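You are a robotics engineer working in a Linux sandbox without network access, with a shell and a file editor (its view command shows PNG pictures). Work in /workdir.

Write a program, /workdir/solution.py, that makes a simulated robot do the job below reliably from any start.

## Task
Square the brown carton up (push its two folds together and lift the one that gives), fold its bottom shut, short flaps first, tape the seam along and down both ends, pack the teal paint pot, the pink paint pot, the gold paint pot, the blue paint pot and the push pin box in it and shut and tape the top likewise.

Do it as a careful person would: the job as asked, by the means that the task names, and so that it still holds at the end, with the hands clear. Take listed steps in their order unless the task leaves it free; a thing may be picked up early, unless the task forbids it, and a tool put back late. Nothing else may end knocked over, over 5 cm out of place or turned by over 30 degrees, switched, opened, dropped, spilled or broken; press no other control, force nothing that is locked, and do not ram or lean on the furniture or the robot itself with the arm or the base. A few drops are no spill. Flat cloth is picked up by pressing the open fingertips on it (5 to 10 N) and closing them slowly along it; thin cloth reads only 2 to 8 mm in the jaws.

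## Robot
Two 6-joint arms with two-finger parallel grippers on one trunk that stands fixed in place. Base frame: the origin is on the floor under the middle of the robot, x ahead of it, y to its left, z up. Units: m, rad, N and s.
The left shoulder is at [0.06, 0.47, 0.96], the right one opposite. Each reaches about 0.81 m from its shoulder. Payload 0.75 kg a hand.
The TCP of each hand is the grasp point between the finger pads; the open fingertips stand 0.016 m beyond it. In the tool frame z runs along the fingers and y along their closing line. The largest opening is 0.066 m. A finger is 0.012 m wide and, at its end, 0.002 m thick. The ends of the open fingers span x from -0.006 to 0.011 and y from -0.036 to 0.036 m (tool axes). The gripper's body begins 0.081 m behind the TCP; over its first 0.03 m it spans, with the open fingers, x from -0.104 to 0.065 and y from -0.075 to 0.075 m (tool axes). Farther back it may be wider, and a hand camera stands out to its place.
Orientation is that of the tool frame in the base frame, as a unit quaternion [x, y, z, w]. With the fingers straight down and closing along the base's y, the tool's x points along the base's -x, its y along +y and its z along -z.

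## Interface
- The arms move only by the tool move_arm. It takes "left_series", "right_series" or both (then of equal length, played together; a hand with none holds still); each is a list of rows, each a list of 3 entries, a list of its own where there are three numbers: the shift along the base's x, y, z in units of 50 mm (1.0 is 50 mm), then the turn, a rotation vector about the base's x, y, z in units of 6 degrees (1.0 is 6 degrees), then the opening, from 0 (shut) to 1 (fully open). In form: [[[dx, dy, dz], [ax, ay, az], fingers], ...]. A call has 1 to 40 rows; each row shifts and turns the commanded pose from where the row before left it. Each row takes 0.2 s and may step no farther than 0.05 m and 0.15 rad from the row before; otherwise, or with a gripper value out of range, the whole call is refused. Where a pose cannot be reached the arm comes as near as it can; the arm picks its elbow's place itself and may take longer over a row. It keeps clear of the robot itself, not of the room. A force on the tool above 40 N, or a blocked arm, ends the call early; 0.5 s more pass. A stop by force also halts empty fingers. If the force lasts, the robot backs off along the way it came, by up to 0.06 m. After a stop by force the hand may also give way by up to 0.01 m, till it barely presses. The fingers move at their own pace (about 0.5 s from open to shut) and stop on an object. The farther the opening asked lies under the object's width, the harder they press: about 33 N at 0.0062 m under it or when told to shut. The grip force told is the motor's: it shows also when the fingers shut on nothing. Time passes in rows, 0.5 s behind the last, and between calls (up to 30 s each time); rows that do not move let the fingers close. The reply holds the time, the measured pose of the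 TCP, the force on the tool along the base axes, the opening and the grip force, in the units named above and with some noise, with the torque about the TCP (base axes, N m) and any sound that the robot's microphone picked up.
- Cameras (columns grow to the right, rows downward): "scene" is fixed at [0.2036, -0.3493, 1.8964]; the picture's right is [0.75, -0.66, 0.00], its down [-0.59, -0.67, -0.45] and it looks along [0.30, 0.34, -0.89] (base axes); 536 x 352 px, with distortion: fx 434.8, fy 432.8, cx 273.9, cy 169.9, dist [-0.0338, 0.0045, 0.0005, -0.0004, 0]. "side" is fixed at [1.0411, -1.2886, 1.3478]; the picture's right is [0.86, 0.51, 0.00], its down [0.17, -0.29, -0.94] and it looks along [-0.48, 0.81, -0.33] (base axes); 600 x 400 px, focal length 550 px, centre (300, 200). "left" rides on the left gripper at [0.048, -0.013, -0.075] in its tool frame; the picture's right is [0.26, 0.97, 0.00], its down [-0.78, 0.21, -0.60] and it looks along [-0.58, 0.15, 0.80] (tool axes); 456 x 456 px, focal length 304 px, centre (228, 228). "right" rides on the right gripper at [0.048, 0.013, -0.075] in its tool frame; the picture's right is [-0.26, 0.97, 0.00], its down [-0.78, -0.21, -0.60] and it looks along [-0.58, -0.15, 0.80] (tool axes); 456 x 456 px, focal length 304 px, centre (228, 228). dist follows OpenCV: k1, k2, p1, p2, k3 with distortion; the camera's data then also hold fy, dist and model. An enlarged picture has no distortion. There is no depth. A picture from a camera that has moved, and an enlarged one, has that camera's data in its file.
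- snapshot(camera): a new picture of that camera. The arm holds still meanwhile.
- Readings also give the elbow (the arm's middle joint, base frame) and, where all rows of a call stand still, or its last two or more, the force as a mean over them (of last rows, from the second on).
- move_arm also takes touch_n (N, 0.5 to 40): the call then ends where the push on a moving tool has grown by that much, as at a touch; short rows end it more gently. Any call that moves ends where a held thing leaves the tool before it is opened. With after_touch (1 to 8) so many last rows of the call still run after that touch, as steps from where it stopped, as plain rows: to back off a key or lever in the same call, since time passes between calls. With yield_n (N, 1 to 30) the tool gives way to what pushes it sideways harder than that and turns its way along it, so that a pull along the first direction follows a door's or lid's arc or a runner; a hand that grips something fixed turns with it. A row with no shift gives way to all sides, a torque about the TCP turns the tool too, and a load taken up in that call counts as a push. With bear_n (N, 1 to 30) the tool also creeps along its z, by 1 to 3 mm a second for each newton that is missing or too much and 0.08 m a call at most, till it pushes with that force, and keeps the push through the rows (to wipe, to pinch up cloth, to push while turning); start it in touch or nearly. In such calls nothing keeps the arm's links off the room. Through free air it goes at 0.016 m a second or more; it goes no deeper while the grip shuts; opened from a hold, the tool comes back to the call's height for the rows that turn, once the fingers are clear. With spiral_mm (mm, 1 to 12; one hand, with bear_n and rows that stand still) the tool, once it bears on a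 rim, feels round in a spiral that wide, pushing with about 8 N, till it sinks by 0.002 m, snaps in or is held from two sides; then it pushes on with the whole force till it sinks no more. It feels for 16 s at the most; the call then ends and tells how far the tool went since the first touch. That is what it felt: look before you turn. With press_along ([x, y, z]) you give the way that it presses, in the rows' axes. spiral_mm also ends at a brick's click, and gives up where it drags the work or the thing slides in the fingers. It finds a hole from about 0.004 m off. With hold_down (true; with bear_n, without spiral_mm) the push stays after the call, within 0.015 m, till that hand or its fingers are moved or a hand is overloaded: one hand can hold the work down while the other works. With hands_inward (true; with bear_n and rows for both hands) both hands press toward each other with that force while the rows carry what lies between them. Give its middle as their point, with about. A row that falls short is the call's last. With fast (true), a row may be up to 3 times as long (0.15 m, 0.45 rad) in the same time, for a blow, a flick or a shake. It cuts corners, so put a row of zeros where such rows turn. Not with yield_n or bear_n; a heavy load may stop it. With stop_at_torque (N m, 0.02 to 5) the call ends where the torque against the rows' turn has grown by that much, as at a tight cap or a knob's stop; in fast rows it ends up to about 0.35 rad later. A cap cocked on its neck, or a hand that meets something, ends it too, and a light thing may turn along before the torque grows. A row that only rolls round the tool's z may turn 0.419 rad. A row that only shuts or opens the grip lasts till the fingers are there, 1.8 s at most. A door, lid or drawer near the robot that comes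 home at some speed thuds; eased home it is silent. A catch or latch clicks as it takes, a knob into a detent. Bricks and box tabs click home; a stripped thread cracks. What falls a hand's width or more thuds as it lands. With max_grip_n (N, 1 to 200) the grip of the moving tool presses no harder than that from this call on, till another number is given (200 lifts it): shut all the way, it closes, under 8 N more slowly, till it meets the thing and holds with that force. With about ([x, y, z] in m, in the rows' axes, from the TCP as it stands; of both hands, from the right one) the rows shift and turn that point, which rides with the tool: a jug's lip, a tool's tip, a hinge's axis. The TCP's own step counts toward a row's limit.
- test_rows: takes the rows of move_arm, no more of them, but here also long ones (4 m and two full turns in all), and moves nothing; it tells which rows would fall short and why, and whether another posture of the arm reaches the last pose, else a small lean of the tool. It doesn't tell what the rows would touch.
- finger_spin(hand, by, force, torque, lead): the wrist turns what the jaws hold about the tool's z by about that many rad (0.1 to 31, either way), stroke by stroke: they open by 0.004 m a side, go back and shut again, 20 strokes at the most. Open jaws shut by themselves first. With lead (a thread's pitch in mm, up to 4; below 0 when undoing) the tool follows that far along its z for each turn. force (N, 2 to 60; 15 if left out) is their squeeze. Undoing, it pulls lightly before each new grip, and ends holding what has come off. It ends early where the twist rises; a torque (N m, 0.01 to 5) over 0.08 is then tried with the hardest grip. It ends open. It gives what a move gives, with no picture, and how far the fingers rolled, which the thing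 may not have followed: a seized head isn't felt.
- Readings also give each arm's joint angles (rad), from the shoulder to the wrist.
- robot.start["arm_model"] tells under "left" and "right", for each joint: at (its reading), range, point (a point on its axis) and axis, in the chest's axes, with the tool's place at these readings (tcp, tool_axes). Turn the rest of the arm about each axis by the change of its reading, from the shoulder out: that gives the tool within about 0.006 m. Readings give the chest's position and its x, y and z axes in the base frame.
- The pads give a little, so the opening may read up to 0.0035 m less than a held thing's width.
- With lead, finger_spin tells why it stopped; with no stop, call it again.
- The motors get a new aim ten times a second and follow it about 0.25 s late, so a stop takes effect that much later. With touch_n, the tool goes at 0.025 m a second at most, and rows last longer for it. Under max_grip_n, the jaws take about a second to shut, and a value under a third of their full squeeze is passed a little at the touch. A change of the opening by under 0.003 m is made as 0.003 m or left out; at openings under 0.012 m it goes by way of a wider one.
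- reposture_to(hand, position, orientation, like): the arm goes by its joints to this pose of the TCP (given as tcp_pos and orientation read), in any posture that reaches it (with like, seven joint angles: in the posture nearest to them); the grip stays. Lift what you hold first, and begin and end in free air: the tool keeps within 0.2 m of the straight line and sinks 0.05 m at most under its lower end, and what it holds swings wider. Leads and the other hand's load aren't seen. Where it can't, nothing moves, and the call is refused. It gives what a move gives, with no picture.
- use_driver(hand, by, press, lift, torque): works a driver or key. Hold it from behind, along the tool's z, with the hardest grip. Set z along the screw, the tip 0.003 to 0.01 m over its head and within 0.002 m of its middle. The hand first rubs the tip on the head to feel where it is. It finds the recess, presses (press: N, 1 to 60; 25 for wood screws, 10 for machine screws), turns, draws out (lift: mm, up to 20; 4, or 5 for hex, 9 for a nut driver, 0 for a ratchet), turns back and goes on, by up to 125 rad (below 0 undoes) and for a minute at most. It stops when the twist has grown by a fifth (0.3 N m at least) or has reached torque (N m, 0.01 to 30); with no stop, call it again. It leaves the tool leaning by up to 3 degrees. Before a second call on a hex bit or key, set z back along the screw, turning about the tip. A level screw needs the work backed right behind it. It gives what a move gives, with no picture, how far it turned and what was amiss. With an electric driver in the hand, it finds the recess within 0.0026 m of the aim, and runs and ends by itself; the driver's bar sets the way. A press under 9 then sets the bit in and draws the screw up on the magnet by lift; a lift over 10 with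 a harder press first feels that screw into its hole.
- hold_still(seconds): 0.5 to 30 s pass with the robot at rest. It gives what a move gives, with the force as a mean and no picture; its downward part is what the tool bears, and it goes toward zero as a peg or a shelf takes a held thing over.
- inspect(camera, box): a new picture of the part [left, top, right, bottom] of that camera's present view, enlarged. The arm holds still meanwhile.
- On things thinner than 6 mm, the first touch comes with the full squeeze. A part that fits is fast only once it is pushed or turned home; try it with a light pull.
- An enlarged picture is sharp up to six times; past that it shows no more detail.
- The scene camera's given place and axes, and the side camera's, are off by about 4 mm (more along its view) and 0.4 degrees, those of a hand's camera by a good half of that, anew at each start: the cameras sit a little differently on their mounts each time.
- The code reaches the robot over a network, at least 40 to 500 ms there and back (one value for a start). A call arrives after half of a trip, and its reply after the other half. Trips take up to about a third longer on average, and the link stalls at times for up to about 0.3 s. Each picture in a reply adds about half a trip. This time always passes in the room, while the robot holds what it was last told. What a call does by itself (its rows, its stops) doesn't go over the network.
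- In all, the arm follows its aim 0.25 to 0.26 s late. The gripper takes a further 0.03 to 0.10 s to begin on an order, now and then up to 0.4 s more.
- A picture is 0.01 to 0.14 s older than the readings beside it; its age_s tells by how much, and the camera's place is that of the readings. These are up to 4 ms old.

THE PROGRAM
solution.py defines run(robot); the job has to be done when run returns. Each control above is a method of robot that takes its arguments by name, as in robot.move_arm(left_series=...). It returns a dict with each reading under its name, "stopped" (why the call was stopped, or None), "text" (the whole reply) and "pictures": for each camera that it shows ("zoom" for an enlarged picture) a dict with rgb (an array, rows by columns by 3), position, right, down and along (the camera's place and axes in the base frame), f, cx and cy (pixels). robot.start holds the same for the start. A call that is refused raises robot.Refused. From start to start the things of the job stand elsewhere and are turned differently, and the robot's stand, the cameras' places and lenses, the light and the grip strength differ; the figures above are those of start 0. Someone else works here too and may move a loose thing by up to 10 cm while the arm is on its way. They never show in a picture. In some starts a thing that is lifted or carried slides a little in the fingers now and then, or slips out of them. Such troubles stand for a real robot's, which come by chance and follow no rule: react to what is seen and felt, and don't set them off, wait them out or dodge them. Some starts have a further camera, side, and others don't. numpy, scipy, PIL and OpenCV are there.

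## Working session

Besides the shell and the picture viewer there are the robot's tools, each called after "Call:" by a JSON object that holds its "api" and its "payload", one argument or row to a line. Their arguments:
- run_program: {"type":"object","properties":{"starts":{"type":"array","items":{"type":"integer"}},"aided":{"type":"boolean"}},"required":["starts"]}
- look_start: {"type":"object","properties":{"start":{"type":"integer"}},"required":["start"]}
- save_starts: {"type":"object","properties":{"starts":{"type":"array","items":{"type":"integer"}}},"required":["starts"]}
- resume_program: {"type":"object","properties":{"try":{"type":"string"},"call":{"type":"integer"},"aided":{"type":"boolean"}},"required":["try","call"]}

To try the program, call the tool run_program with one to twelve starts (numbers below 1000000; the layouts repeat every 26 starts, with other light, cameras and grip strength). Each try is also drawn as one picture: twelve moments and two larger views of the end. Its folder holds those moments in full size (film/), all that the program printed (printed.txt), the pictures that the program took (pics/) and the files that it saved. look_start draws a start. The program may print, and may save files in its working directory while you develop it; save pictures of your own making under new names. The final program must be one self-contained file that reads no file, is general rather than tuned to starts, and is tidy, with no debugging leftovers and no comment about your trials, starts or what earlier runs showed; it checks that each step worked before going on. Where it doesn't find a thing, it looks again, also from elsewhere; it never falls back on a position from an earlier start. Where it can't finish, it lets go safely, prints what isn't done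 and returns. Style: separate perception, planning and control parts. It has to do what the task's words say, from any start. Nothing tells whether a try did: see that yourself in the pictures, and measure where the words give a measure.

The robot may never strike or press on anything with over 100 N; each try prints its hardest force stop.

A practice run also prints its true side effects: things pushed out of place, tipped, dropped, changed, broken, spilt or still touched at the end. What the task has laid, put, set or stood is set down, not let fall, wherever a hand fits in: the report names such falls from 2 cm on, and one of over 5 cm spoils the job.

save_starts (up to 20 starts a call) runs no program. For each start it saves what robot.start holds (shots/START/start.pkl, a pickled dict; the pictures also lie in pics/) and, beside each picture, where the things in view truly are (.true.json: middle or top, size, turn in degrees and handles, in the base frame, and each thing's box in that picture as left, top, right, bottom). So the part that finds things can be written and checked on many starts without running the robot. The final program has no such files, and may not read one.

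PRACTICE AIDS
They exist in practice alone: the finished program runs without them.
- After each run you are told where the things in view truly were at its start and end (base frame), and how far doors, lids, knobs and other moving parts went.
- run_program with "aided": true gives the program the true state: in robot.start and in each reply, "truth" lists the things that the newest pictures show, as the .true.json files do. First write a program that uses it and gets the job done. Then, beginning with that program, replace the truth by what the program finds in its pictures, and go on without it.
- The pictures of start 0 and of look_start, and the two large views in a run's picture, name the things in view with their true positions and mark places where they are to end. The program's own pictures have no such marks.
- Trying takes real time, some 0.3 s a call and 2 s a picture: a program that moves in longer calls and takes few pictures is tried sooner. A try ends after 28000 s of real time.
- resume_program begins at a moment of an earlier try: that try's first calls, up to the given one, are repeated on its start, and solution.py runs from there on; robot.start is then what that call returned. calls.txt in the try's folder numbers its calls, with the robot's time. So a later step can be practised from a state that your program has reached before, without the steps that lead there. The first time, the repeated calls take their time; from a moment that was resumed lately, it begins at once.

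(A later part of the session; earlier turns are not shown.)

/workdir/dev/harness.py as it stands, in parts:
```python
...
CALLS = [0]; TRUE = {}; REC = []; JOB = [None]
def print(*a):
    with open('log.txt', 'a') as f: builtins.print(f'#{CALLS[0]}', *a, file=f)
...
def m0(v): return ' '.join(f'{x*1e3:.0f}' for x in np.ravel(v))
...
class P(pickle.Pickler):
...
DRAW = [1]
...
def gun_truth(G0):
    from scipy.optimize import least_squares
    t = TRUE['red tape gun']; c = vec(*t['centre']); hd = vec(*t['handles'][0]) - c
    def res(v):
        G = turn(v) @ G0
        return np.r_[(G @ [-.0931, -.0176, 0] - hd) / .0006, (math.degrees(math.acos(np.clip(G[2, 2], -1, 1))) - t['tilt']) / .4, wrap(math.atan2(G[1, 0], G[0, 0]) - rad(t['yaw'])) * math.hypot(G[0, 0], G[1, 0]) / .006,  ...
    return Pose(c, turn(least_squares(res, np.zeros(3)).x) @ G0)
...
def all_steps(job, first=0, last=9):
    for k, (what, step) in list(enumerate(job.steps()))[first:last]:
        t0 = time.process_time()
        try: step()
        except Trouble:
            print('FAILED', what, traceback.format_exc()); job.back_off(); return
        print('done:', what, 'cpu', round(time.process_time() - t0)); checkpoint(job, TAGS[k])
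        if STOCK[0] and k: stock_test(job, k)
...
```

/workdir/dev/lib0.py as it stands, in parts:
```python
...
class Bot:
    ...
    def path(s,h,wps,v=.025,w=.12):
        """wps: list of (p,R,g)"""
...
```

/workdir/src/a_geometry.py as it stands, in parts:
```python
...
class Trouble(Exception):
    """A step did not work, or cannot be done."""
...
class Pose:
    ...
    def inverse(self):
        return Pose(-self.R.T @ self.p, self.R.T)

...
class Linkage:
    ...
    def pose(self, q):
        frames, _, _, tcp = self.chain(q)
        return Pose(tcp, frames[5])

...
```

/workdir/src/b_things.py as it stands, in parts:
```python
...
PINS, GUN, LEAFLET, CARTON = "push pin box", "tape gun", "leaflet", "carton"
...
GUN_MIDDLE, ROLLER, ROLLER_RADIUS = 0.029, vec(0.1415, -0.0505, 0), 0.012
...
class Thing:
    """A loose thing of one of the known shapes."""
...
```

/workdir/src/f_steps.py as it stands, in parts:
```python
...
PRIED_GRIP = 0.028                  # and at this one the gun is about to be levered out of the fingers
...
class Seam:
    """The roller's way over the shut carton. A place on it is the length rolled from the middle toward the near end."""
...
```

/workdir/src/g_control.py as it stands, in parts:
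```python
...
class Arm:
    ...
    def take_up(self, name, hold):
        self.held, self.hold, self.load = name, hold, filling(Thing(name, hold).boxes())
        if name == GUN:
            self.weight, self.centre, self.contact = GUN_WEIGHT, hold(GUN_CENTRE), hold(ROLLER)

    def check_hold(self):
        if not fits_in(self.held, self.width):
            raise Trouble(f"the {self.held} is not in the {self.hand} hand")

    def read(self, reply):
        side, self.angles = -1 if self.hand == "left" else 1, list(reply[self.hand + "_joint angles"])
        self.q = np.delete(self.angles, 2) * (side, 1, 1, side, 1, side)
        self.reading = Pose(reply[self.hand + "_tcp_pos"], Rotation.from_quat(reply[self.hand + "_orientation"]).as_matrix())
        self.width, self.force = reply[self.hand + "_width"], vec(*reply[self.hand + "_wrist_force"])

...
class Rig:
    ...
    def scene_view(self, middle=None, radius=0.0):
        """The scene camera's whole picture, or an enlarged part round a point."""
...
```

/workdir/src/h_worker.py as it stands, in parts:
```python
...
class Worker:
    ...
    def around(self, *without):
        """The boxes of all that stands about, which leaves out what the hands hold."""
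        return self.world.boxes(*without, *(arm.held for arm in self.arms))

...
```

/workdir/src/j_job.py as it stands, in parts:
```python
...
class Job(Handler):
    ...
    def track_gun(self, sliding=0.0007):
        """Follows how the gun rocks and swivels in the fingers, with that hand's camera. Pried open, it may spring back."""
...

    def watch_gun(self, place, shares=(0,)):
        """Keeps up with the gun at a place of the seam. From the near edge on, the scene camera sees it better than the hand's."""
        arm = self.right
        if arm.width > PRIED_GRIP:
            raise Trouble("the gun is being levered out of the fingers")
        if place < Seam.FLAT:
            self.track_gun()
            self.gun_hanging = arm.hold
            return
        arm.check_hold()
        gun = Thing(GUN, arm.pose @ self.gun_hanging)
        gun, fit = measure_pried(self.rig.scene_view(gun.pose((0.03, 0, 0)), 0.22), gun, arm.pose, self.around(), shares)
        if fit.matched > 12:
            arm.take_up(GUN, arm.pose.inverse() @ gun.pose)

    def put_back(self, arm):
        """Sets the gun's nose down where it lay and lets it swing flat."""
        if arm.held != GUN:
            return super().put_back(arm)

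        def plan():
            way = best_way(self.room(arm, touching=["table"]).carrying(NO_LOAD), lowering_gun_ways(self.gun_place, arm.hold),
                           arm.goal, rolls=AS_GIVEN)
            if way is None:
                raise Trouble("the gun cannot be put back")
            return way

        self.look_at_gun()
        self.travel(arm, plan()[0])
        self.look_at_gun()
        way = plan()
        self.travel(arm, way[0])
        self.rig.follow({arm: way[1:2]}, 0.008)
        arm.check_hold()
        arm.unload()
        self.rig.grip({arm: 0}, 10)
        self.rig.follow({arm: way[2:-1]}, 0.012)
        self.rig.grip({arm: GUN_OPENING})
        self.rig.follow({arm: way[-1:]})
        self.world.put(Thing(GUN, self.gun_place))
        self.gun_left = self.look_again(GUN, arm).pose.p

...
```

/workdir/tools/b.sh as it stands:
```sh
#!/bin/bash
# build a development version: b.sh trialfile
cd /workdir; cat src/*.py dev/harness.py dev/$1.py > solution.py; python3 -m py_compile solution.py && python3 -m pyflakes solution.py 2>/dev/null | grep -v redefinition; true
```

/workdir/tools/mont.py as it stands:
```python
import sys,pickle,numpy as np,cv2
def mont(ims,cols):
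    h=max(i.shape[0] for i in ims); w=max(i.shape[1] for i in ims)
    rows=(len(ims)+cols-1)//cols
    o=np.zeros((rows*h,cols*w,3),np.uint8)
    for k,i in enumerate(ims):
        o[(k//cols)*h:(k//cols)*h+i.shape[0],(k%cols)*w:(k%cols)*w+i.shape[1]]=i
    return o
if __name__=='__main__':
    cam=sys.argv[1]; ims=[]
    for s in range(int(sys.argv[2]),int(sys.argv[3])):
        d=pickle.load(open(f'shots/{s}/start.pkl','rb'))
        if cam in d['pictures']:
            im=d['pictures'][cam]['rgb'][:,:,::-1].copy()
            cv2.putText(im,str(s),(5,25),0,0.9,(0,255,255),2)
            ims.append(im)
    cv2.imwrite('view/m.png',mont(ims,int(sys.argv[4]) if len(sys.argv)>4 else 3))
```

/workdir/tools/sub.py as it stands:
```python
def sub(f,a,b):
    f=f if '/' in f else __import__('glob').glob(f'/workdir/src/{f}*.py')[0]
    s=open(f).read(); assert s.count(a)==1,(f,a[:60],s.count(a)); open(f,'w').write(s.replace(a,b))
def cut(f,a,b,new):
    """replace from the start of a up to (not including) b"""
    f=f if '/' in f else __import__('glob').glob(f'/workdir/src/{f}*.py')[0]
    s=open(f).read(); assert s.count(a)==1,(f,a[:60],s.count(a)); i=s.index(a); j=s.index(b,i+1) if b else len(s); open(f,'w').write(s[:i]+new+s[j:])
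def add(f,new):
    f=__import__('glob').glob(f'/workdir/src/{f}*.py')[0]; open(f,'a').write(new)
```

View /workdir/view/m.png

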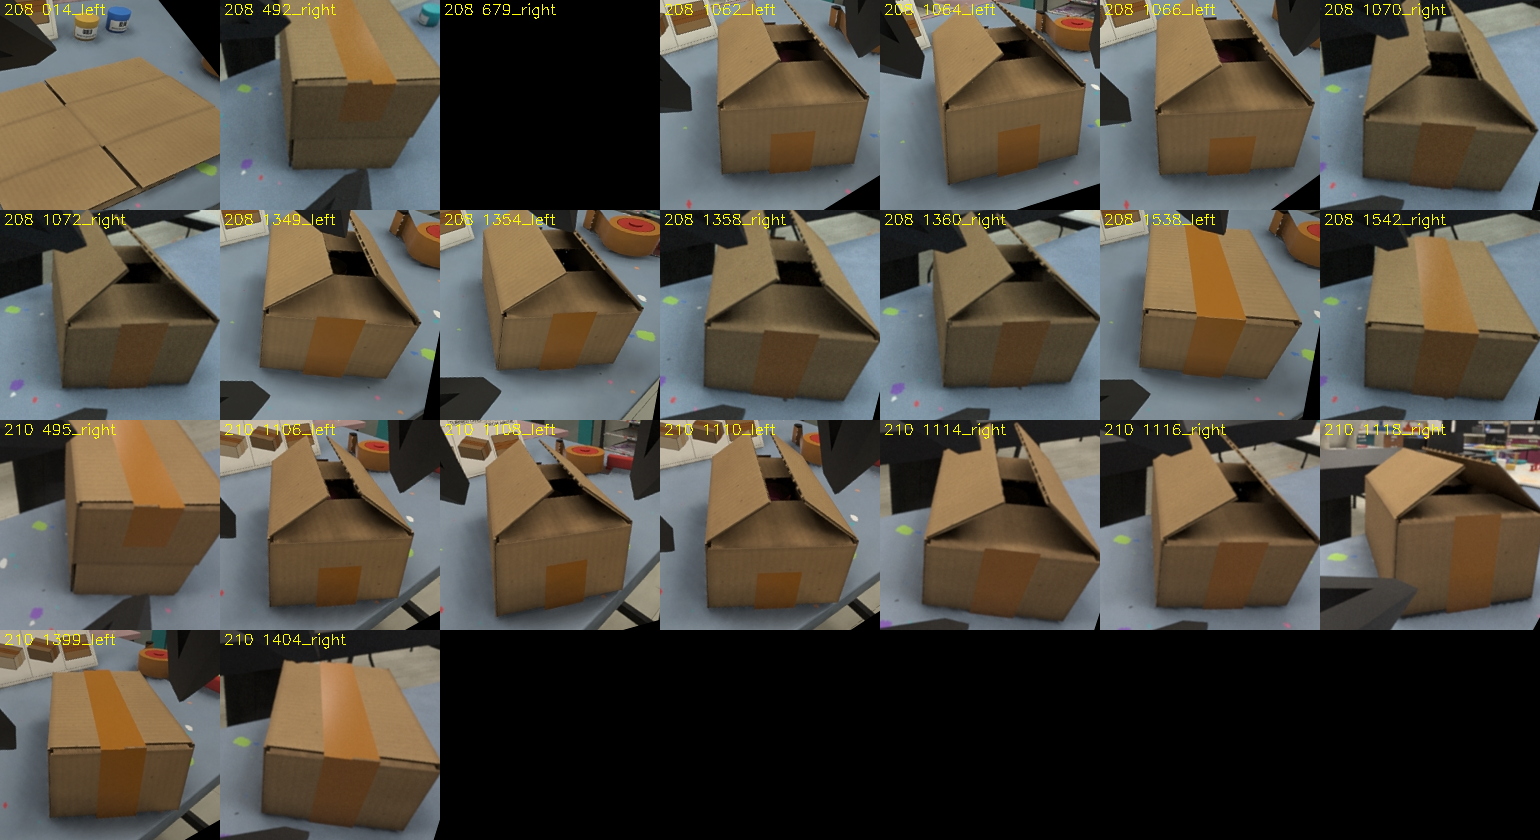

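```bash
cd /workdir && ls runs/170_start210/pics | grep png | awk -F_ '$1>940 && $1<1112' | sort -n | tr '\n' ' ' | sed 's/.png//g'; echo; cat tools/lat2.py; sed -n 1,200p dev/harness.py | head -120
```

```text
941_right 942_zoom 945_zoom 948_right 966_right 969_left 970_right 971_zoom 973_left 974_zoom 981_left 982_zoom 984_right 986_right 988_right 990_right 992_right 994_right 996_right 998_right 1000_right 1002_right 1004_right 1006_right 1008_right 1010_right 1012_right 1014_right 1016_right 1019_right 1021_right 1025_left 1026_right 1027_zoom 1032_left 1033_zoom 1035_right 1037_right 1039_right 1041_right 1043_right 1045_right 1047_right 1049_right 1051_right 1053_right 1055_right 1057_right 1059_right 1061_right 1063_right 1065_right 1067_right 1069_right 1071_zoom 1073_zoom 1075_zoom 1077_zoom 1079_zoom 1082_zoom 1084_zoom 1089_zoom 1093_zoom 1100_right 1103_zoom 1104_zoom 1106_left 1108_left 1110_left 
import sys,glob,re
import numpy as np
for d in sorted(sum((glob.glob(f'/workdir/runs/{r}*') for r in sys.argv[1:]),[])):
    S=[]
    for l in open(d+'/log.txt'):
        if '> tape_stroke' in l: S.append(dict(p=[],res='',seen=[]))
        if not S: continue
        m=re.match(r'#(\d+)\s+tape (\S+) (\S+) (\S+) (\S+) \| T (\S+) (\S+) (\S+) psi (\S+) C \S+ \S+ (\S+) sw (\S+)/(\S+)',l)
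        if m:
            v=[float(x) for x in m.groups()]; s=-1 if v[9]>90 else 1; S[-1]['p'].append((v[0],v[1],v[2],v[3],v[5]*s,v[6]*s,v[7],v[8],v[10],v[11],v[4]))
        if 'gun seen' in l: S[-1]['seen'].append(int(l[1:].split()[0]))
        if 'tape_holds' in l: S[-1]['res']+=l.split()[3][0]
    for s in S:
        p=np.array(s['p'])
        if len(p)<8: continue
        cut=s['seen'][1] if len(s['seen'])>1 else 1e9
        a=p[p[:,0]<cut]; b=p[(p[:,0]>cut)&(p[:,3]<15)&(p[:,3]>5)&(p[:,7]>-25)]
        wall=a[(a[:,3]<-4)&(a[:,1]<126)][1:]; top=a[(a[:,3]>5)&(a[:,1]<90)]
        f=lambda r:' '.join('%d'%x for x in r[:,5])
        print(d[-12:].replace('start',''),int(p[0,0]),s['res'],'| start %d wall'%p[1,5],f(wall),'| top',f(top[-3:]),'sw %.0f/%.0f'%(top[-1,8],top[-1,9]) if len(top) else '','| 2nd',f(b[::3]),'| w',int(a[:,10].max()))


# ---------------------------------------------------------------- development harness
import builtins, glob, io, pickle, time, traceback
np.set_printoptions(precision=3, suppress=True, linewidth=200)
CALLS = [0]; TRUE = {}; REC = []; JOB = [None]
def print(*a):
    with open('log.txt', 'a') as f: builtins.print(f'#{CALLS[0]}', *a, file=f)
def mm(v): return ' '.join(f'{x*1e3:.1f}' for x in np.ravel(v))
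def m0(v): return ' '.join(f'{x*1e3:.0f}' for x in np.ravel(v))
def dg(v): return ' '.join(f'{math.degrees(x):.1f}' for x in np.ravel(v))
def angles():
    t = TRUE.get('brown carton inside', {})
    return 'TRUE ' + ' '.join(n.split()[2][0] + n.split()[3][0].upper() + f"={t['now']:.0f}" for n, t in sorted(TRUE.items()) if 'now' in t and t['fresh'] and abs(t['now']) > 1 and 'back wall' not in n)
class Spy:
    def __init__(s, r): s._r = r; s.start = r.start; s.Refused = r.Refused
    def __getattr__(s, n):
        f = getattr(s._r, n)
        def g(**kw):
            CALLS[0] += 1; r = f(**kw)
            if 'truth' in r:
                for t in TRUE.values(): t['fresh'] = False
                TRUE.update({t['name']: {**t, 'fresh': True} for t in r['truth']})
            ex = [l for l in r['text'].split('\n') if l.startswith('heard')]
            if ex or r.get('stopped'): print('   ', *ex, r.get('stopped') or '')
            if n == 'move_arm' and JOB[0]:
                for a in JOB[0].arms:
                    if a.hand + '_series' in kw:
                        a.read(r); REC.append((CALLS[0], a.hand, a.goal, a.q, a.nominal.joints([a.aim])[0], a.heading, a.push, a.force, r[a.hand + '_wrist_torque'], len(kw[a.hand + '_series'])))
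                        if VERBOSE[0]:
                            g = a.target.gap_to(a.pose)
                            print('     ', a.hand[0], 'p', ' '.join(f'{x*1e3:.0f}' for x in a.pose.p), '| off', mm(g[:3]), '|', dg(g[3:]), '| push', a.push.round(0), 'F', a.force.round(0), 'w', mm(a.width))
                if VERBOSE[0] > 1: print('     ', angles())
            return r
        return g
VERBOSE = [0]
class P(pickle.Pickler):
    def persistent_id(s, o):
        if isinstance(o, Spy): return 'robot'
        if isinstance(o, type) and globals().get(o.__name__) is o: return o.__name__
class U(pickle.Unpickler):
    def persistent_load(s, i): return s.robot if i == 'robot' else globals()[i]
def checkpoint(job, tag):
    with open(f'cp_{tag}_{CALLS[0]}.pkl', 'wb') as f: P(f).dump((job, TRUE))
    print('== checkpoint', tag, '|', angles())
def restore(robot, run, tag):
    f = sorted(glob.glob(f'/workdir/runs/{run}*/cp_{tag}_*.pkl'))[0]
    u = U(open(f, 'rb')); u.robot = robot; job, t = u.load(); TRUE.update(t); CALLS[0] = int(f.split('_')[-1][:-4]); return job
TNAME = {GUN: 'red tape gun', CARTON: 'brown carton', LEAFLET: 'carton leaflet'}
def compare(thing):
    t = TRUE.get(TNAME.get(thing.name, thing.name))
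    if thing.name == CARTON:
        fl = ' '.join(w[0] + 'TB'[e > 0] + f'={math.degrees(a):.0f}' for (w, e), a in sorted(thing.flaps.items()) if abs(a) > .02)
        f = thing.wall_frame('front')
        return f'EST corner {dg(thing.corner)} {fl} front {mm(f.p)} yaw {dg(f.yaw)} | {angles()} front {t and (t["centre"], t["yaw"], t["tilt"])}'
    return f'EST {thing.name} {mm(thing.pose.p)} yaw {dg(thing.pose.yaw)} TRUE {t and (t["centre"], t["yaw"], t["tilt"], t["fresh"])}'
_measure = measure
def measure(views, thing, *a, **k):
    out, fit = _measure(views, thing, *a, **k)
    FITS.append(fit.matched)
    gunfit = {'measure_held', 'track_gun', 'fitted', 'measure_pried', 'best_fit'} & {sys._getframe(1).f_code.co_name, sys._getframe(2).f_code.co_name}
    if not QUIET[0] and not gunfit: print('   measure', f'share {fit.share:.2f} of {fit.seen}', compare(out))
    if DRAW[0] > 1:
        with open(f'm_{CALLS[0]:03d}_{thing.name[:4]}.pkl', 'wb') as f: P(f).dump((views, thing, a, k, TRUE))
    if DRAW[0] and not gunfit:
        for i, v in enumerate(views):
            im = np.clip(v.rgb[..., ::-1] * 300, 0, 255).astype('uint8').copy()
            o = Outline(v, v.pose, Boxes(out.boxes() + [Box(b.name, b.pose, b.half, None, b.drum) for b in a[0]]))
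            if len(o.index):
                for p, inner, d, c in zip(o.pixels, o.inner, *o.search(v, np.full(len(o.index), 4.))):
                    cv2.circle(im, tuple(int(round(x * 8)) for x in p), 10, ((255, 128, 0) if inner else (0, 255, 0)) if abs(d) < 2 and c > .15 else (0, 0, 255), -1, cv2.LINE_AA, 3)
            cv2.imwrite(f'fit_{CALLS[0]:03d}_{thing.name[:4]}{i}.png', im)
    return out, fit
DRAW = [1]
def side(job, point, radius, cam='side'):
    P0 = job.rig.pics.get(cam)
    if P0 is None: return
    v = View(P0, camera_pose(P0)); px, d = v.project(vec(*point)); k = radius * v.focal / d
    job.rig.robot.inspect(camera=cam, box=[int(x) for x in (*np.clip(px - k, 0, v.size - 20), *np.clip(px + k, 20, v.size))])
def run(robot):
    robot = Spy(robot); t0 = time.process_time()
    if RESUME:
        def clock(run, tag):
            f = sorted(glob.glob(f'/workdir/runs/{run}*/cp_{tag}_*.pkl'))[0]; n = f.split('_')[-1][:-4]
            return [float(l.split()[1]) for l in open(f.rsplit('/', 1)[0] + '/calls.txt') if l.split()[0] == n][0]
        job = restore(robot, *(RESUME if isinstance(RESUME, tuple) else min(RESUME, key=lambda r: abs(clock(*r) - robot.start['clock']))))
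    else:
        job = Job(robot); job.rig.pics = {k: v for k, v in robot.start['pictures'].items() if k in ('side', 'scene')}
    JOB[0] = job
    try: trial(job)
    except Exception: print(traceback.format_exc())
    print('end, cpu', round(time.process_time() - t0, 1), angles()); pickle.dump(REC, open('rec.pkl', 'wb'))
angles_ = angles
side_ = side
def gun_truth(G0):
    from scipy.optimize import least_squares
    t = TRUE['red tape gun']; c = vec(*t['centre']); hd = vec(*t['handles'][0]) - c
    def res(v):
        G = turn(v) @ G0
        return np.r_[(G @ [-.0931, -.0176, 0] - hd) / .0006, (math.degrees(math.acos(np.clip(G[2, 2], -1, 1))) - t['tilt']) / .4, wrap(math.atan2(G[1, 0], G[0, 0]) - rad(t['yaw'])) * math.hypot(G[0, 0], G[1, 0]) / .006, v * .5]
    return Pose(c, turn(least_squares(res, np.zeros(3)).x) @ G0)
def gun_true_(job, seam=None):
    if not TRUE.get('red tape gun', {}).get('fresh'): return ''
    est = job.right.pose @ job.right.hold; g = gun_truth(est.R); h = g.inverse() @ job.right.pose
    out = f'| hold {mm(h.p)} rot {dg(rotvec_of(h.R @ np.diag([1., -1, -1])))}'
    if seam:
        t = TRUE['brown carton']; yaw = rad(t['yaw']); c = vec(*t['centre']); f = Pose.on_level(*c + heading(yaw + np.pi / 2) * (HALF_WIDTH + BOARD / 2) + UP * (LONG_HINGE + BOARD / 2), yaw)
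        if np.linalg.norm(f.p - seam.frame.p) > .05: f = Pose.on_level(*c - heading(yaw + np.pi / 2) * (HALF_WIDTH + BOARD / 2) + UP * (LONG_HINGE + BOARD / 2), yaw)
        out = f'| T {m0(f.inverse()(g(ROLLER)))} psi {math.degrees(math.atan2(-g.R[:, 0] @ seam.frame.R[:, 0], -g.R[2, 0])):.0f} C {m0(f.p[:2])} {t["yaw"]:.0f} sw {math.degrees(math.asin(g.R[:, 0] @ seam.frame.R[:, 1])):.1f}/{math.degrees(math.asin(est.R[:, 0] @ seam.frame.R[:, 1])):.1f} grip {m0(f.inverse()(g(GUN_GRIP))[1])}/{m0(seam.frame.inverse()(est(GUN_GRIP))[1])}'
    else: out += f' EST {mm(job.right.hold.inverse().p)} rot {dg(rotvec_of(job.right.hold.inverse().R @ np.diag([1., -1, -1])))}'
    return out
def _wrap(cls, name, after=None, before=None):
    f = getattr(cls, name)
    def g(self, *a, **k):
        if before: before(self, *a, **k)
        r = f(self, *a, **k)
        if after: after(self, r, *a, **k)
        return r
    setattr(cls, name, g)
def _short(a): return ' '.join(x if isinstance(x, str) else x.hand if isinstance(x, Arm) else '' for x in a)
```

```bash
cd /workdir && python3 - <<'EOF'
import sys; sys.path.insert(0,'tools')
import cv2, numpy as np
from mont import mont
d='runs/170_start210/pics/'
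ims=[]
for n in '969_left 971_zoom 981_left 982_zoom 1025_left 1027_zoom 1032_left 1033_zoom 1071_zoom 1084_zoom'.split():
    im=cv2.imread(d+n+'.png'); im=cv2.resize(im,(380,380),interpolation=cv2.INTER_AREA); im=np.clip(im*1.25,0,255).astype('uint8'); cv2.putText(im,n,(3,14),0,.5,(0,255,255),1); ims.append(im)
cv2.imwrite('view/m.png',mont(ims,4))
EOF
sed -n 120,200p dev/harness.py; cat dev/all.py; cat dev/t.py
```

```text
def _short(a): return ' '.join(x if isinstance(x, str) else x.hand if isinstance(x, Arm) else '' for x in a)
for _n in 'lay_straight open_out stand_up steer fold_pair fold_long_flaps press_shut clamp take_stock put_in nudge shift_item take_gun tape_stroke put_back back_off search'.split():
    _wrap(Job, _n, before=lambda s, *a, _n=_n, **k: print('>', _n, _short(a), '|', angles()))
_wrap(Job, 'look_at_tape', after=lambda s, r, arm: print('tape_holds', arm.hand, r))
_wrap(Job, 'take_gun', after=lambda s, r: print('gun taken', mm(s.right.width), gun_true_(s)))
_wrap(Job, 'look_at_gun', after=lambda s, r, *a: print('gun seen', r, gun_true_(s), 'fit', *HELD))
HELD = []; _mh = measure_held
def measure_held(*a):
    r = _mh(*a); HELD[:] = r[1].matched, r[1].seen; return r
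def _tr(s, r, *a):
    if TRACK[0]: print('   track', dg(rotvec_of(s.gun_seen.inverse().R @ np.diag([1., -1, -1]))), m0(s.gun_seen.inverse().p), FITS[-5:])
TRACK = [0]; FITS = []
_wrap(Job, 'watch_gun', after=lambda s, r, place, *a: place >= Seam.FLAT and print('gun seen', None, gun_true_(s), 'fit', max(FITS[-len(a[0]) if a else -1:])))
_wrap(Job, 'track_gun', after=_tr)
_wrap(Job, 'look_at_load', after=lambda s, r, arm: print('hold', mm(arm.hold.p), dg(rotvec_of(arm.hold.R)), mm(arm.width), TRUE.get(arm.held, {}).get('tilt')))
_wrap(Rig, 'drive', after=lambda s, r, *a: print('     drive', mm(r), [round(float(np.linalg.norm(a.push)), 1) for a in s.arms.values()], angles(), TRUE.get('brown carton', {}).get('centre'), TRUE.get('brown carton', {}).get('yaw'), TRUE.get('brown carton', {}).get('tilt')))
def _follow(s, r, ways, *a, **k):
    job = JOB[0]
    if s.right in ways and s.right.held == GUN and 'brown carton' in TRUE and True:
        seam = Seam(job.carton)
        if np.linalg.norm(s.right.pose(s.right.contact) - seam.frame.p) < .17:
            print('     tape', m0(seam.frame.inverse()(s.right.pose(s.right.contact))), m0(s.right.width), gun_true_(job, seam))
    elif len(ways) == 2 and np.any(s.left.push) and np.any(s.right.push) and sys._getframe(2).f_code.co_name in ("squeeze", "clamp"):
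        t = TRUE.get('brown carton', {})
        print('     span', mm(np.linalg.norm(s.right.pose.p - s.left.pose.p) - np.linalg.norm(s.right.target.p - s.left.target.p)), angles(), t.get('centre'), t.get('tilt'))
import sys
_ts = tape_shown
def tape_shown(view, points, across):
    r = _ts(view, points, across)
    row = points[:, None] + np.outer(np.add.outer((-0.01, 0.01, -0.045, 0.045), (-0.004, 0, 0.004)), across)
    rgb = view.colours_at(view.project(row)[0]).reshape(-1, 4, 3, 3).mean(2); red = rgb[..., 0] - rgb[..., 1]
    print('   redness', ' '.join(f'{x:.1f}' if ok else '-' for x, ok in zip(red[:, :2].min(1) / red[:, 2:].mean(1), view.shows(row).all(1))))
    with open(f'ts_{CALLS[0]}.pkl', 'wb') as f: P(f).dump((view, points, across))
    return r
_wrap(Rig, 'follow', after=_follow)
TAGS = 'surveyed square bottom btaped over packed top done tidy'.split()
def all_steps(job, first=0, last=9):
    for k, (what, step) in list(enumerate(job.steps()))[first:last]:
        t0 = time.process_time()
        try: step()
        except Trouble:
            print('FAILED', what, traceback.format_exc()); job.back_off(); return
        print('done:', what, 'cpu', round(time.process_time() - t0)); checkpoint(job, TAGS[k])
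        if STOCK[0] and k: stock_test(job, k)
STOCK = [0]; QUIET = [0]
_take_stock = Job.take_stock
def take_stock(job):
    q = QUIET[0]; QUIET[0] = 1
    try: _take_stock(job)
    finally: QUIET[0] = q
    print('stock', compare(job.carton))
Job.take_stock = take_stock
def stock_test(job, k):
    job.park(); keep = dict(job.world.things); c = job.carton; t0 = time.process_time()
    job.world.put(c.slid(.03, -.02, .1).changed(flaps={(w, c.upper_end): rad(58 if w == 'front' else 90 if k in (1, 2, 4, 5, 6) else 0) for w in WALLS}))
    print('STOCK TEST', compare(c))
    try: job.take_stock()
    except Trouble as e: print('stock FAILS', e)
    job.world.things = keep; print('stock cpu', round(time.process_time() - t0))
_drive = Rig.drive
def _drive2(s, *a):
    r = _drive(s, *a); job = JOB[0]
    if r > .009 and sys._getframe(1).f_code.co_name == 'push_flaps':
        print('LAG pictures', angles())
        for a_ in job.arms: s.hand_view(a_)
        s.scene_view(job.carton.pose.p, .12); side(job, job.carton.pose.p + UP * .07, .12)
        with open(f'lag_{CALLS[0]}.pkl', 'wb') as f: P(f).dump((job, TRUE))
    return r
Rig.drive = _drive2
RESUME=None
def trial(job):
    DRAW[0]=0; QUIET[0]=1
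    all_steps(job)
RESUME=('164_start184','over')
def trial(job):
    DRAW[0]=0; QUIET[0]=1
    all_steps(job,5,6)
```

View /workdir/view/m.png

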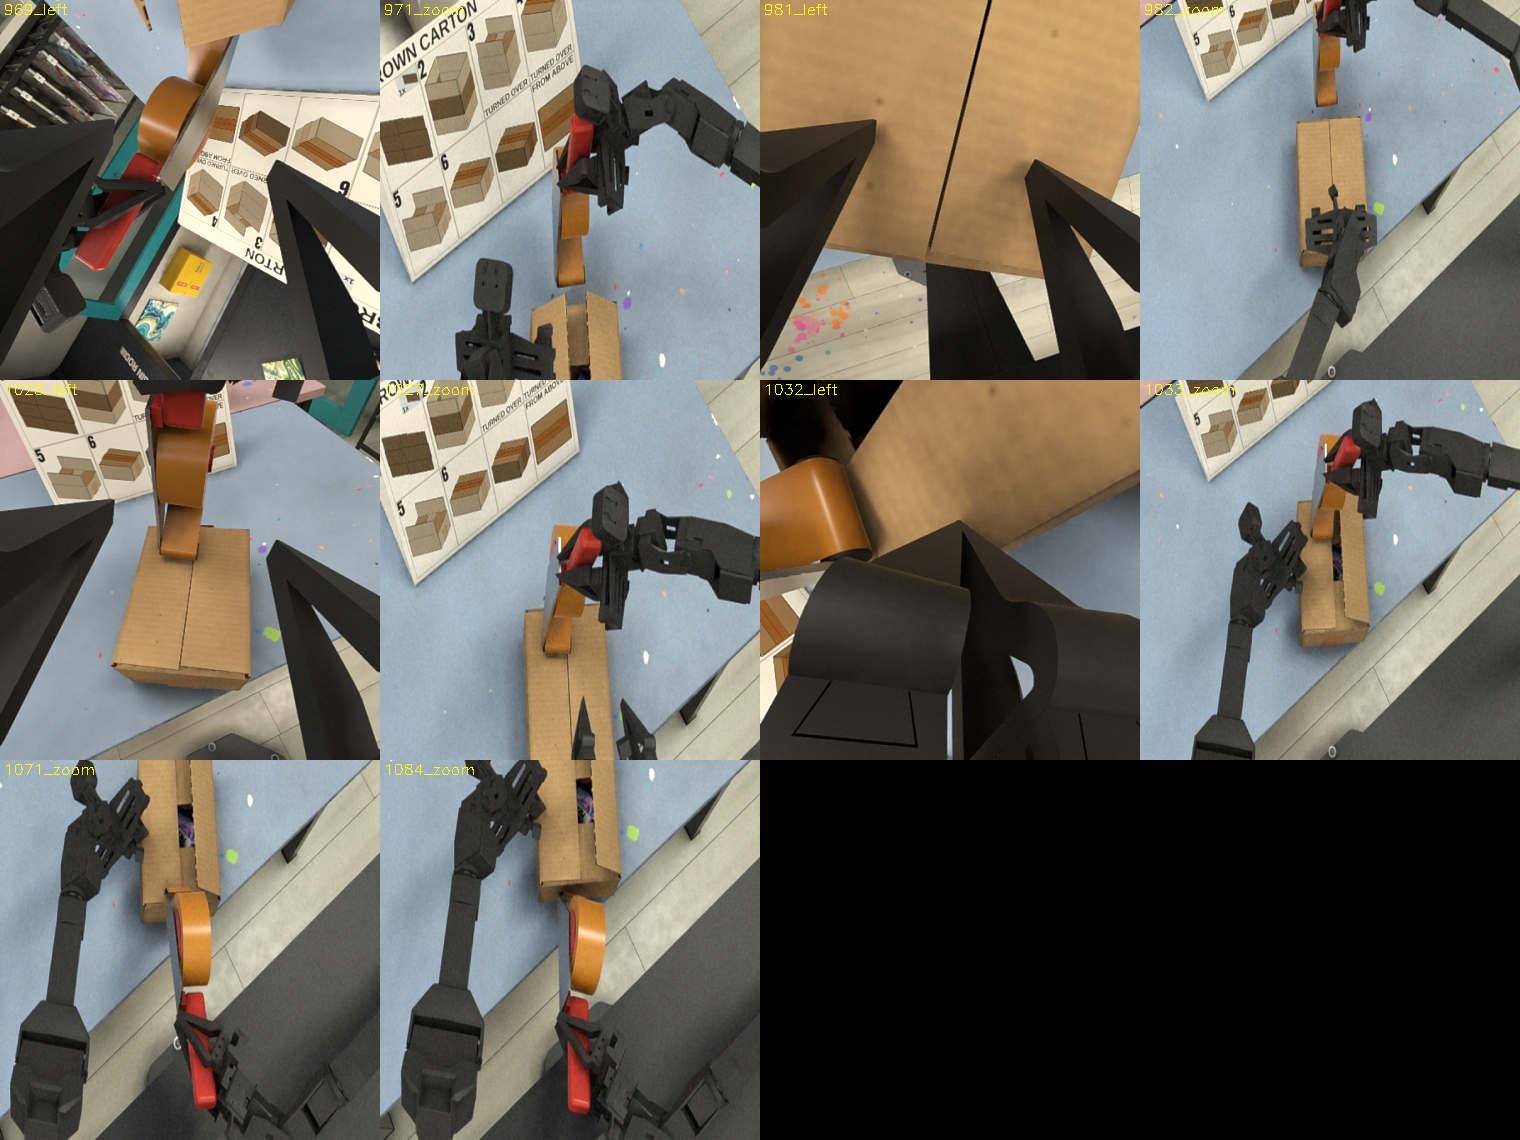

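```bash
cd /workdir && python3 tools/lat2.py 164_ | cut -c1-170; python3 - <<'EOF'
import re,glob
for run,which in (('164_start188',1),('164_start185',0)):
    L=open(f'/workdir/runs/{run}/log.txt').read().split('> tape_stroke')[1+which].split('\n')
    n=0
    for l in L:
        if 'gun seen' in l:
            n+=1; print(l[:150])
            if n==2: break
        elif ' tape ' in l: print(re.sub(r'\s+',' ',l)[:110])
EOF
```

```text
164_166 365 (( | start 6 wall 2 3 2 5 | top 9 5 7 sw 1/-1 | 2nd 1 4 1 3 | w 20
164_166 928 (( | start 9 wall 4 6 5 4 | top 11 7 10 sw 1/-0 | 2nd 7 5 3 5 | w 20
164_167 357 (( | start 1 wall 0 1 4 | top 2 1 6 sw 1/-0 | 2nd 4 4 10 8 | w 20
164_167 913 (( | start 1 wall -3 -2 -1 6 | top -2 -3 1 sw 0/-0 | 2nd 2 2 2 1 | w 20
164_170 336 (( | start 2 wall 5 7 | top 15 13 13 sw 4/-0 | 2nd 6 5 3 | w 19
164_170 863 (( | start -4 wall -3 -4 -2 -5 | top -1 -2 -2 sw 0/-0 | 2nd 0 4 2 2 | w 20
164_182 333 (( | start 0 wall -3 -4 -4 -1 | top -1 -5 -4 sw 0/0 | 2nd 3 1 2 2 | w 20
164_182 886 (( | start -3 wall -4 -3 -4 -4 | top -2 -2 -5 sw -1/0 | 2nd 0 -2 -2 -3 -3 | w 20
164_183 308 (( | start -1 wall -3 -1 -1 | top 2 0 1 sw 0/-0 | 2nd 2 2 3 3 | w 20
164_183 862 (( | start -1 wall -3 -1 -4 | top 0 4 5 sw 1/-0 | 2nd 2 1 5 4 | w 20
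164_184 336 (( | start 4 wall -2 -4 0 1 | top 14 5 3 sw 0/0 | 2nd 10 5 4 2 | w 23
164_185 369 (( | start 2 wall 8 6 6 6 | top 21 15 19 sw 3/-0 | 2nd 4 5 5 6 | w 20
164_185 550 (( | start 2 wall 0 0 | top 3 2 7 sw 1/-0 | 2nd -2 2 3 5 | w 20
164_185 1115 (( | start 2 wall 4 2 2 7 | top 14 12 15 sw 2/-0 | 2nd 1 0 0 4 | w 20
164_186 331 (( | start 0 wall -2 2 | top 2 3 3 sw -0/-0 | 2nd 4 5 4 4 | w 20
164_186 878 (( | start -8 wall -6 -4 -3 | top -6 -11 -6 sw -1/-0 | 2nd -9 -7 -9 | w 20
164_188 332 (( | start 1 wall 8 11 11 | top 15 13 13 sw 3/-0 | 2nd -1 1 1 2 | w 19
164_188 891 (( | start 5 wall 1 -1 4 4 | top 4 6 6 sw 1/-0 | 2nd 3 0 1 -4 | w 20
164_189 349 (( | start 0 wall -5 -2 -4 | top 0 -1 -2 sw 0/-0 | 2nd 1 4 9 8 | w 20
164_189 926 (( | start 2 wall 4 5 6 | top 4 2 4 sw 1/-0 | 2nd 0 -1 5 6 | w 19
164_190 317 (( | start 8 wall 5 5 3 | top 4 6 7 sw 1/-0 | 2nd 6 8 3 4 | w 20
164_190 873 (( | start 1 wall 1 -3 -2 -4 -4 -1 | top 6 4 4 sw -0/-0 | 2nd 2 1 2 | w 20
#880 gun seen None | hold -56.5 -22.9 -23.0 rot 4.0 -41.1 -0.4 EST -55.5 -18.1 -21.6 rot 6.6 -40.8 -1.3 fit 68 127
#891 tape 132 2 -65 19 | T -129 -5 -67 psi 0 C 430 -57 149 sw 0.0/-0.3 grip -19/17
#893 tape 132 3 -65 19 | T -129 -5 -67 psi 0 C 430 -57 149 sw 0.0/-0.1 grip -19/17
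#895 tape 105 3 -58 19 | T -117 -3 -64 psi -2 C 430 -57 149 sw -0.9/-0.5 grip -21/19
#897 tape 119 3 -41 20 | T -117 -1 -44 psi -1 C 430 -57 149 sw -0.7/-0.3 grip -20/18
#899 tape 121 2 -25 20 | T -119 1 -29 psi -1 C 430 -57 149 sw -0.7/-0.3 grip -18/17
#901 tape 120 1 -11 20 | T -117 -4 -14 psi -0 C 430 -57 149 sw -0.1/-0.4 grip -19/17
#903 tape 120 0 -9 20 | T -118 -4 -12 psi -1 C 430 -57 149 sw -0.2/-0.7 grip -18/16
#905 tape 134 4 6 19 | T -128 -7 2 psi -0 C 430 -57 149 sw 1.0/0.3 grip -18/16
#907 tape 134 1 1 19 | T -131 -8 -2 psi -1 C 430 -57 149 sw 1.0/-0.2 grip -18/16
#909 tape 128 3 12 19 | T -126 -6 8 psi -1 C 430 -57 149 sw 0.9/-0.1 grip -18/17
#911 tape 116 5 19 19 | T -113 -9 15 psi -2 C 430 -58 149 sw 0.9/0.1 grip -21/18
#913 tape 104 4 19 19 | T -101 -10 14 psi -2 C 430 -58 149 sw 0.8/0.1 grip -20/18
#915 tape 97 3 18 19 | T -93 -8 15 psi -2 C 430 -58 149 sw 0.7/-0.1 grip -20/17
#917 tape 88 3 19 19 | T -83 -4 16 psi -1 C 430 -58 149 sw 0.2/-0.3 grip -19/18
#919 tape 91 5 14 19 | T -81 -7 12 psi -1 C 430 -58 149 sw 0.0/0.3 grip -20/18
#921 tape 71 1 13 19 | T -69 -4 12 psi -3 C 430 -58 149 sw 0.1/-0.3 grip -18/16
#923 tape 59 1 12 19 | T -54 -6 11 psi -3 C 430 -58 149 sw 0.7/-0.2 grip -17/16
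#925 tape 52 1 11 19 | T -46 -6 12 psi -2 C 430 -58 149 sw 0.8/-0.2 grip -17/15
#932 gun seen None | hold -58.6 -22.3 -22.5 rot 5.7 -38.3 -3.0 EST -56.0 -17.5 -21.1 rot 5.6 -37.5 -2.6 fit 102 150
#360 gun seen None | hold -58.4 -10.7 -17.9 rot 5.0 -41.5 -1.6 EST -54.6 -17.7 -25.0 rot 7.2 -40.8 -1.8 fit 87 142
#369 tape 128 1 -65 19 | T 131 3 -66 psi -0 C 418 -51 -28 sw 0.0/-0.1 grip 17/16
#371 tape 130 0 -67 19 | T 132 2 -66 psi -0 C 418 -51 -28 sw 0.1/-0.4 grip 17/15
#373 tape 107 1 -60 19 | T 123 6 -63 psi -3 C 418 -51 -28 sw -0.0/-0.5 grip 19/17
#375 tape 119 -0 -43 20 | T 123 8 -45 psi -2 C 418 -51 -28 sw 0.7/-0.4 grip 18/15
#377 tape 119 1 -28 20 | T 123 6 -30 psi -2 C 418 -51 -28 sw 1.0/-0.1 grip 17/15
#379 tape 120 1 -14 20 | T 121 6 -15 psi -1 C 418 -51 -28 sw 0.8/0.1 grip 17/15
#381 tape 120 -1 -8 20 | T 122 6 -9 psi -1 C 418 -51 -28 sw 0.9/-0.4 grip 16/14
#383 tape 134 -1 -3 19 | T 131 17 -4 psi -1 C 418 -51 -28 sw 2.9/-0.0 grip 16/13
#385 tape 129 0 -3 19 | T 129 17 -5 psi -1 C 418 -51 -28 sw 2.6/-0.4 grip 18/15
#387 tape 125 0 10 19 | T 127 15 6 psi -2 C 418 -51 -28 sw 2.8/-0.4 grip 17/16
#389 tape 113 1 18 19 | T 116 22 15 psi -3 C 418 -51 -28 sw 3.5/-0.2 grip 18/15
#391 tape 102 1 19 19 | T 105 20 15 psi -3 C 418 -51 -28 sw 3.6/-0.2 grip 18/16
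#393 tape 95 1 19 19 | T 98 21 15 psi -3 C 418 -51 -28 sw 3.6/-0.3 grip 19/16
#395 tape 85 1 19 19 | T 88 21 15 psi -3 C 418 -51 -28 sw 3.5/-0.4 grip 19/16
#397 tape 90 3 15 19 | T 88 23 12 psi -3 C 418 -51 -28 sw 3.6/0.4 grip 19/16
#399 tape 70 -0 12 19 | T 72 15 12 psi -4 C 418 -51 -28 sw 2.7/-0.3 grip 17/14
#401 tape 53 -0 12 19 | T 56 19 12 psi -4 C 418 -51 -28 sw 3.4/-0.1 grip 17/14
#408 gun seen None | hold -58.9 -10.0 -20.9 rot 6.7 -39.1 -4.1 EST -54.4 -17.1 -24.8 rot 7.4 -38.8 -4.3 fit 104 168
```

```bash
cd /workdir && PYTHONPATH=$PYTHONPATH:tools python3 - <<'EOF'
from sub import *
cut('j','    def watch_gun(self, place, shares=(0,)):','    def put_back(self, arm):','''    def sight_gun(self, hold, shares):
        """Measures the gun from above, beginning at a hold from which it may be pried by one of some shares."""
        arm = self.right
        arm.check_hold()
        gun = Thing(GUN, arm.pose @ hold)
        gun, fit = measure_pried(self.rig.scene_view(gun.pose((0.03, 0, 0)), 0.22), gun, arm.pose, self.around(), shares)
        if fit.matched > 12:
            arm.take_up(GUN, arm.pose.inverse() @ gun.pose)

    def watch_gun(self, place, shares=(0,)):
        """Keeps up with the gun at a place of the seam. At the edges, the scene camera sees it better than the hand's."""
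        arm = self.right
        if arm.width > PRIED_GRIP:
            raise Trouble("the gun is being levered out of the fingers")
        if place >= Seam.FLAT:
            return self.sight_gun(self.gun_hanging, shares)
        self.track_gun()
        if -Seam.WALL <= place < Seam.LANDING:
            self.sight_gun(arm.hold, (0, -0.3, 0.3))
        self.gun_hanging = arm.hold

''')
EOF
cat > dev/t.py <<'EOF'
RESUME=None
_mp=measure_pried
def measure_pried(view,gun,tool,around,shares):
    r=_mp(view,gun,tool,around,shares); job=JOB[0]
    if len(shares)==3:
        seam=Seam(job.carton); fresh=TRUE.get('red tape gun',{}).get('fresh')
        g=gun_truth(gun.pose.R) if fresh else None
        L=lambda p: m0(seam.frame.inverse()(p(ROLLER)))
        print('   sight',L(gun.pose),'->',L(r[0].pose),'true',L(g) if g else None,'fit',r[1].matched,r[1].seen)
        with open(f'sg_{CALLS[0]}.pkl','wb') as f: P(f).dump((view,gun,tool,around,seam.frame,g,TRUE))
    return r
def trial(job):
    DRAW[0]=0; QUIET[0]=1
    all_steps(job,0,4)
EOF
tools/b.sh t; cat tools/s.sh
```

```text
#!/bin/bash
# s.sh N : summary of the newest N runs
cd /workdir; for d in $(ls -d runs/* | tail -${1:-1}); do echo "=== $d: $(grep -h -E 'done:' $d/log.txt | tail -1 | cut -c1-60) $(grep -h 'end, cpu' $d/log.txt | cut -c1-22)"; grep -h -E "trouble|FAILED|Error|^Trouble|force|thud|tape_holds.*False|> search" $d/log.txt | cut -c1-${2:-170} | head -${3:-12}; done
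```

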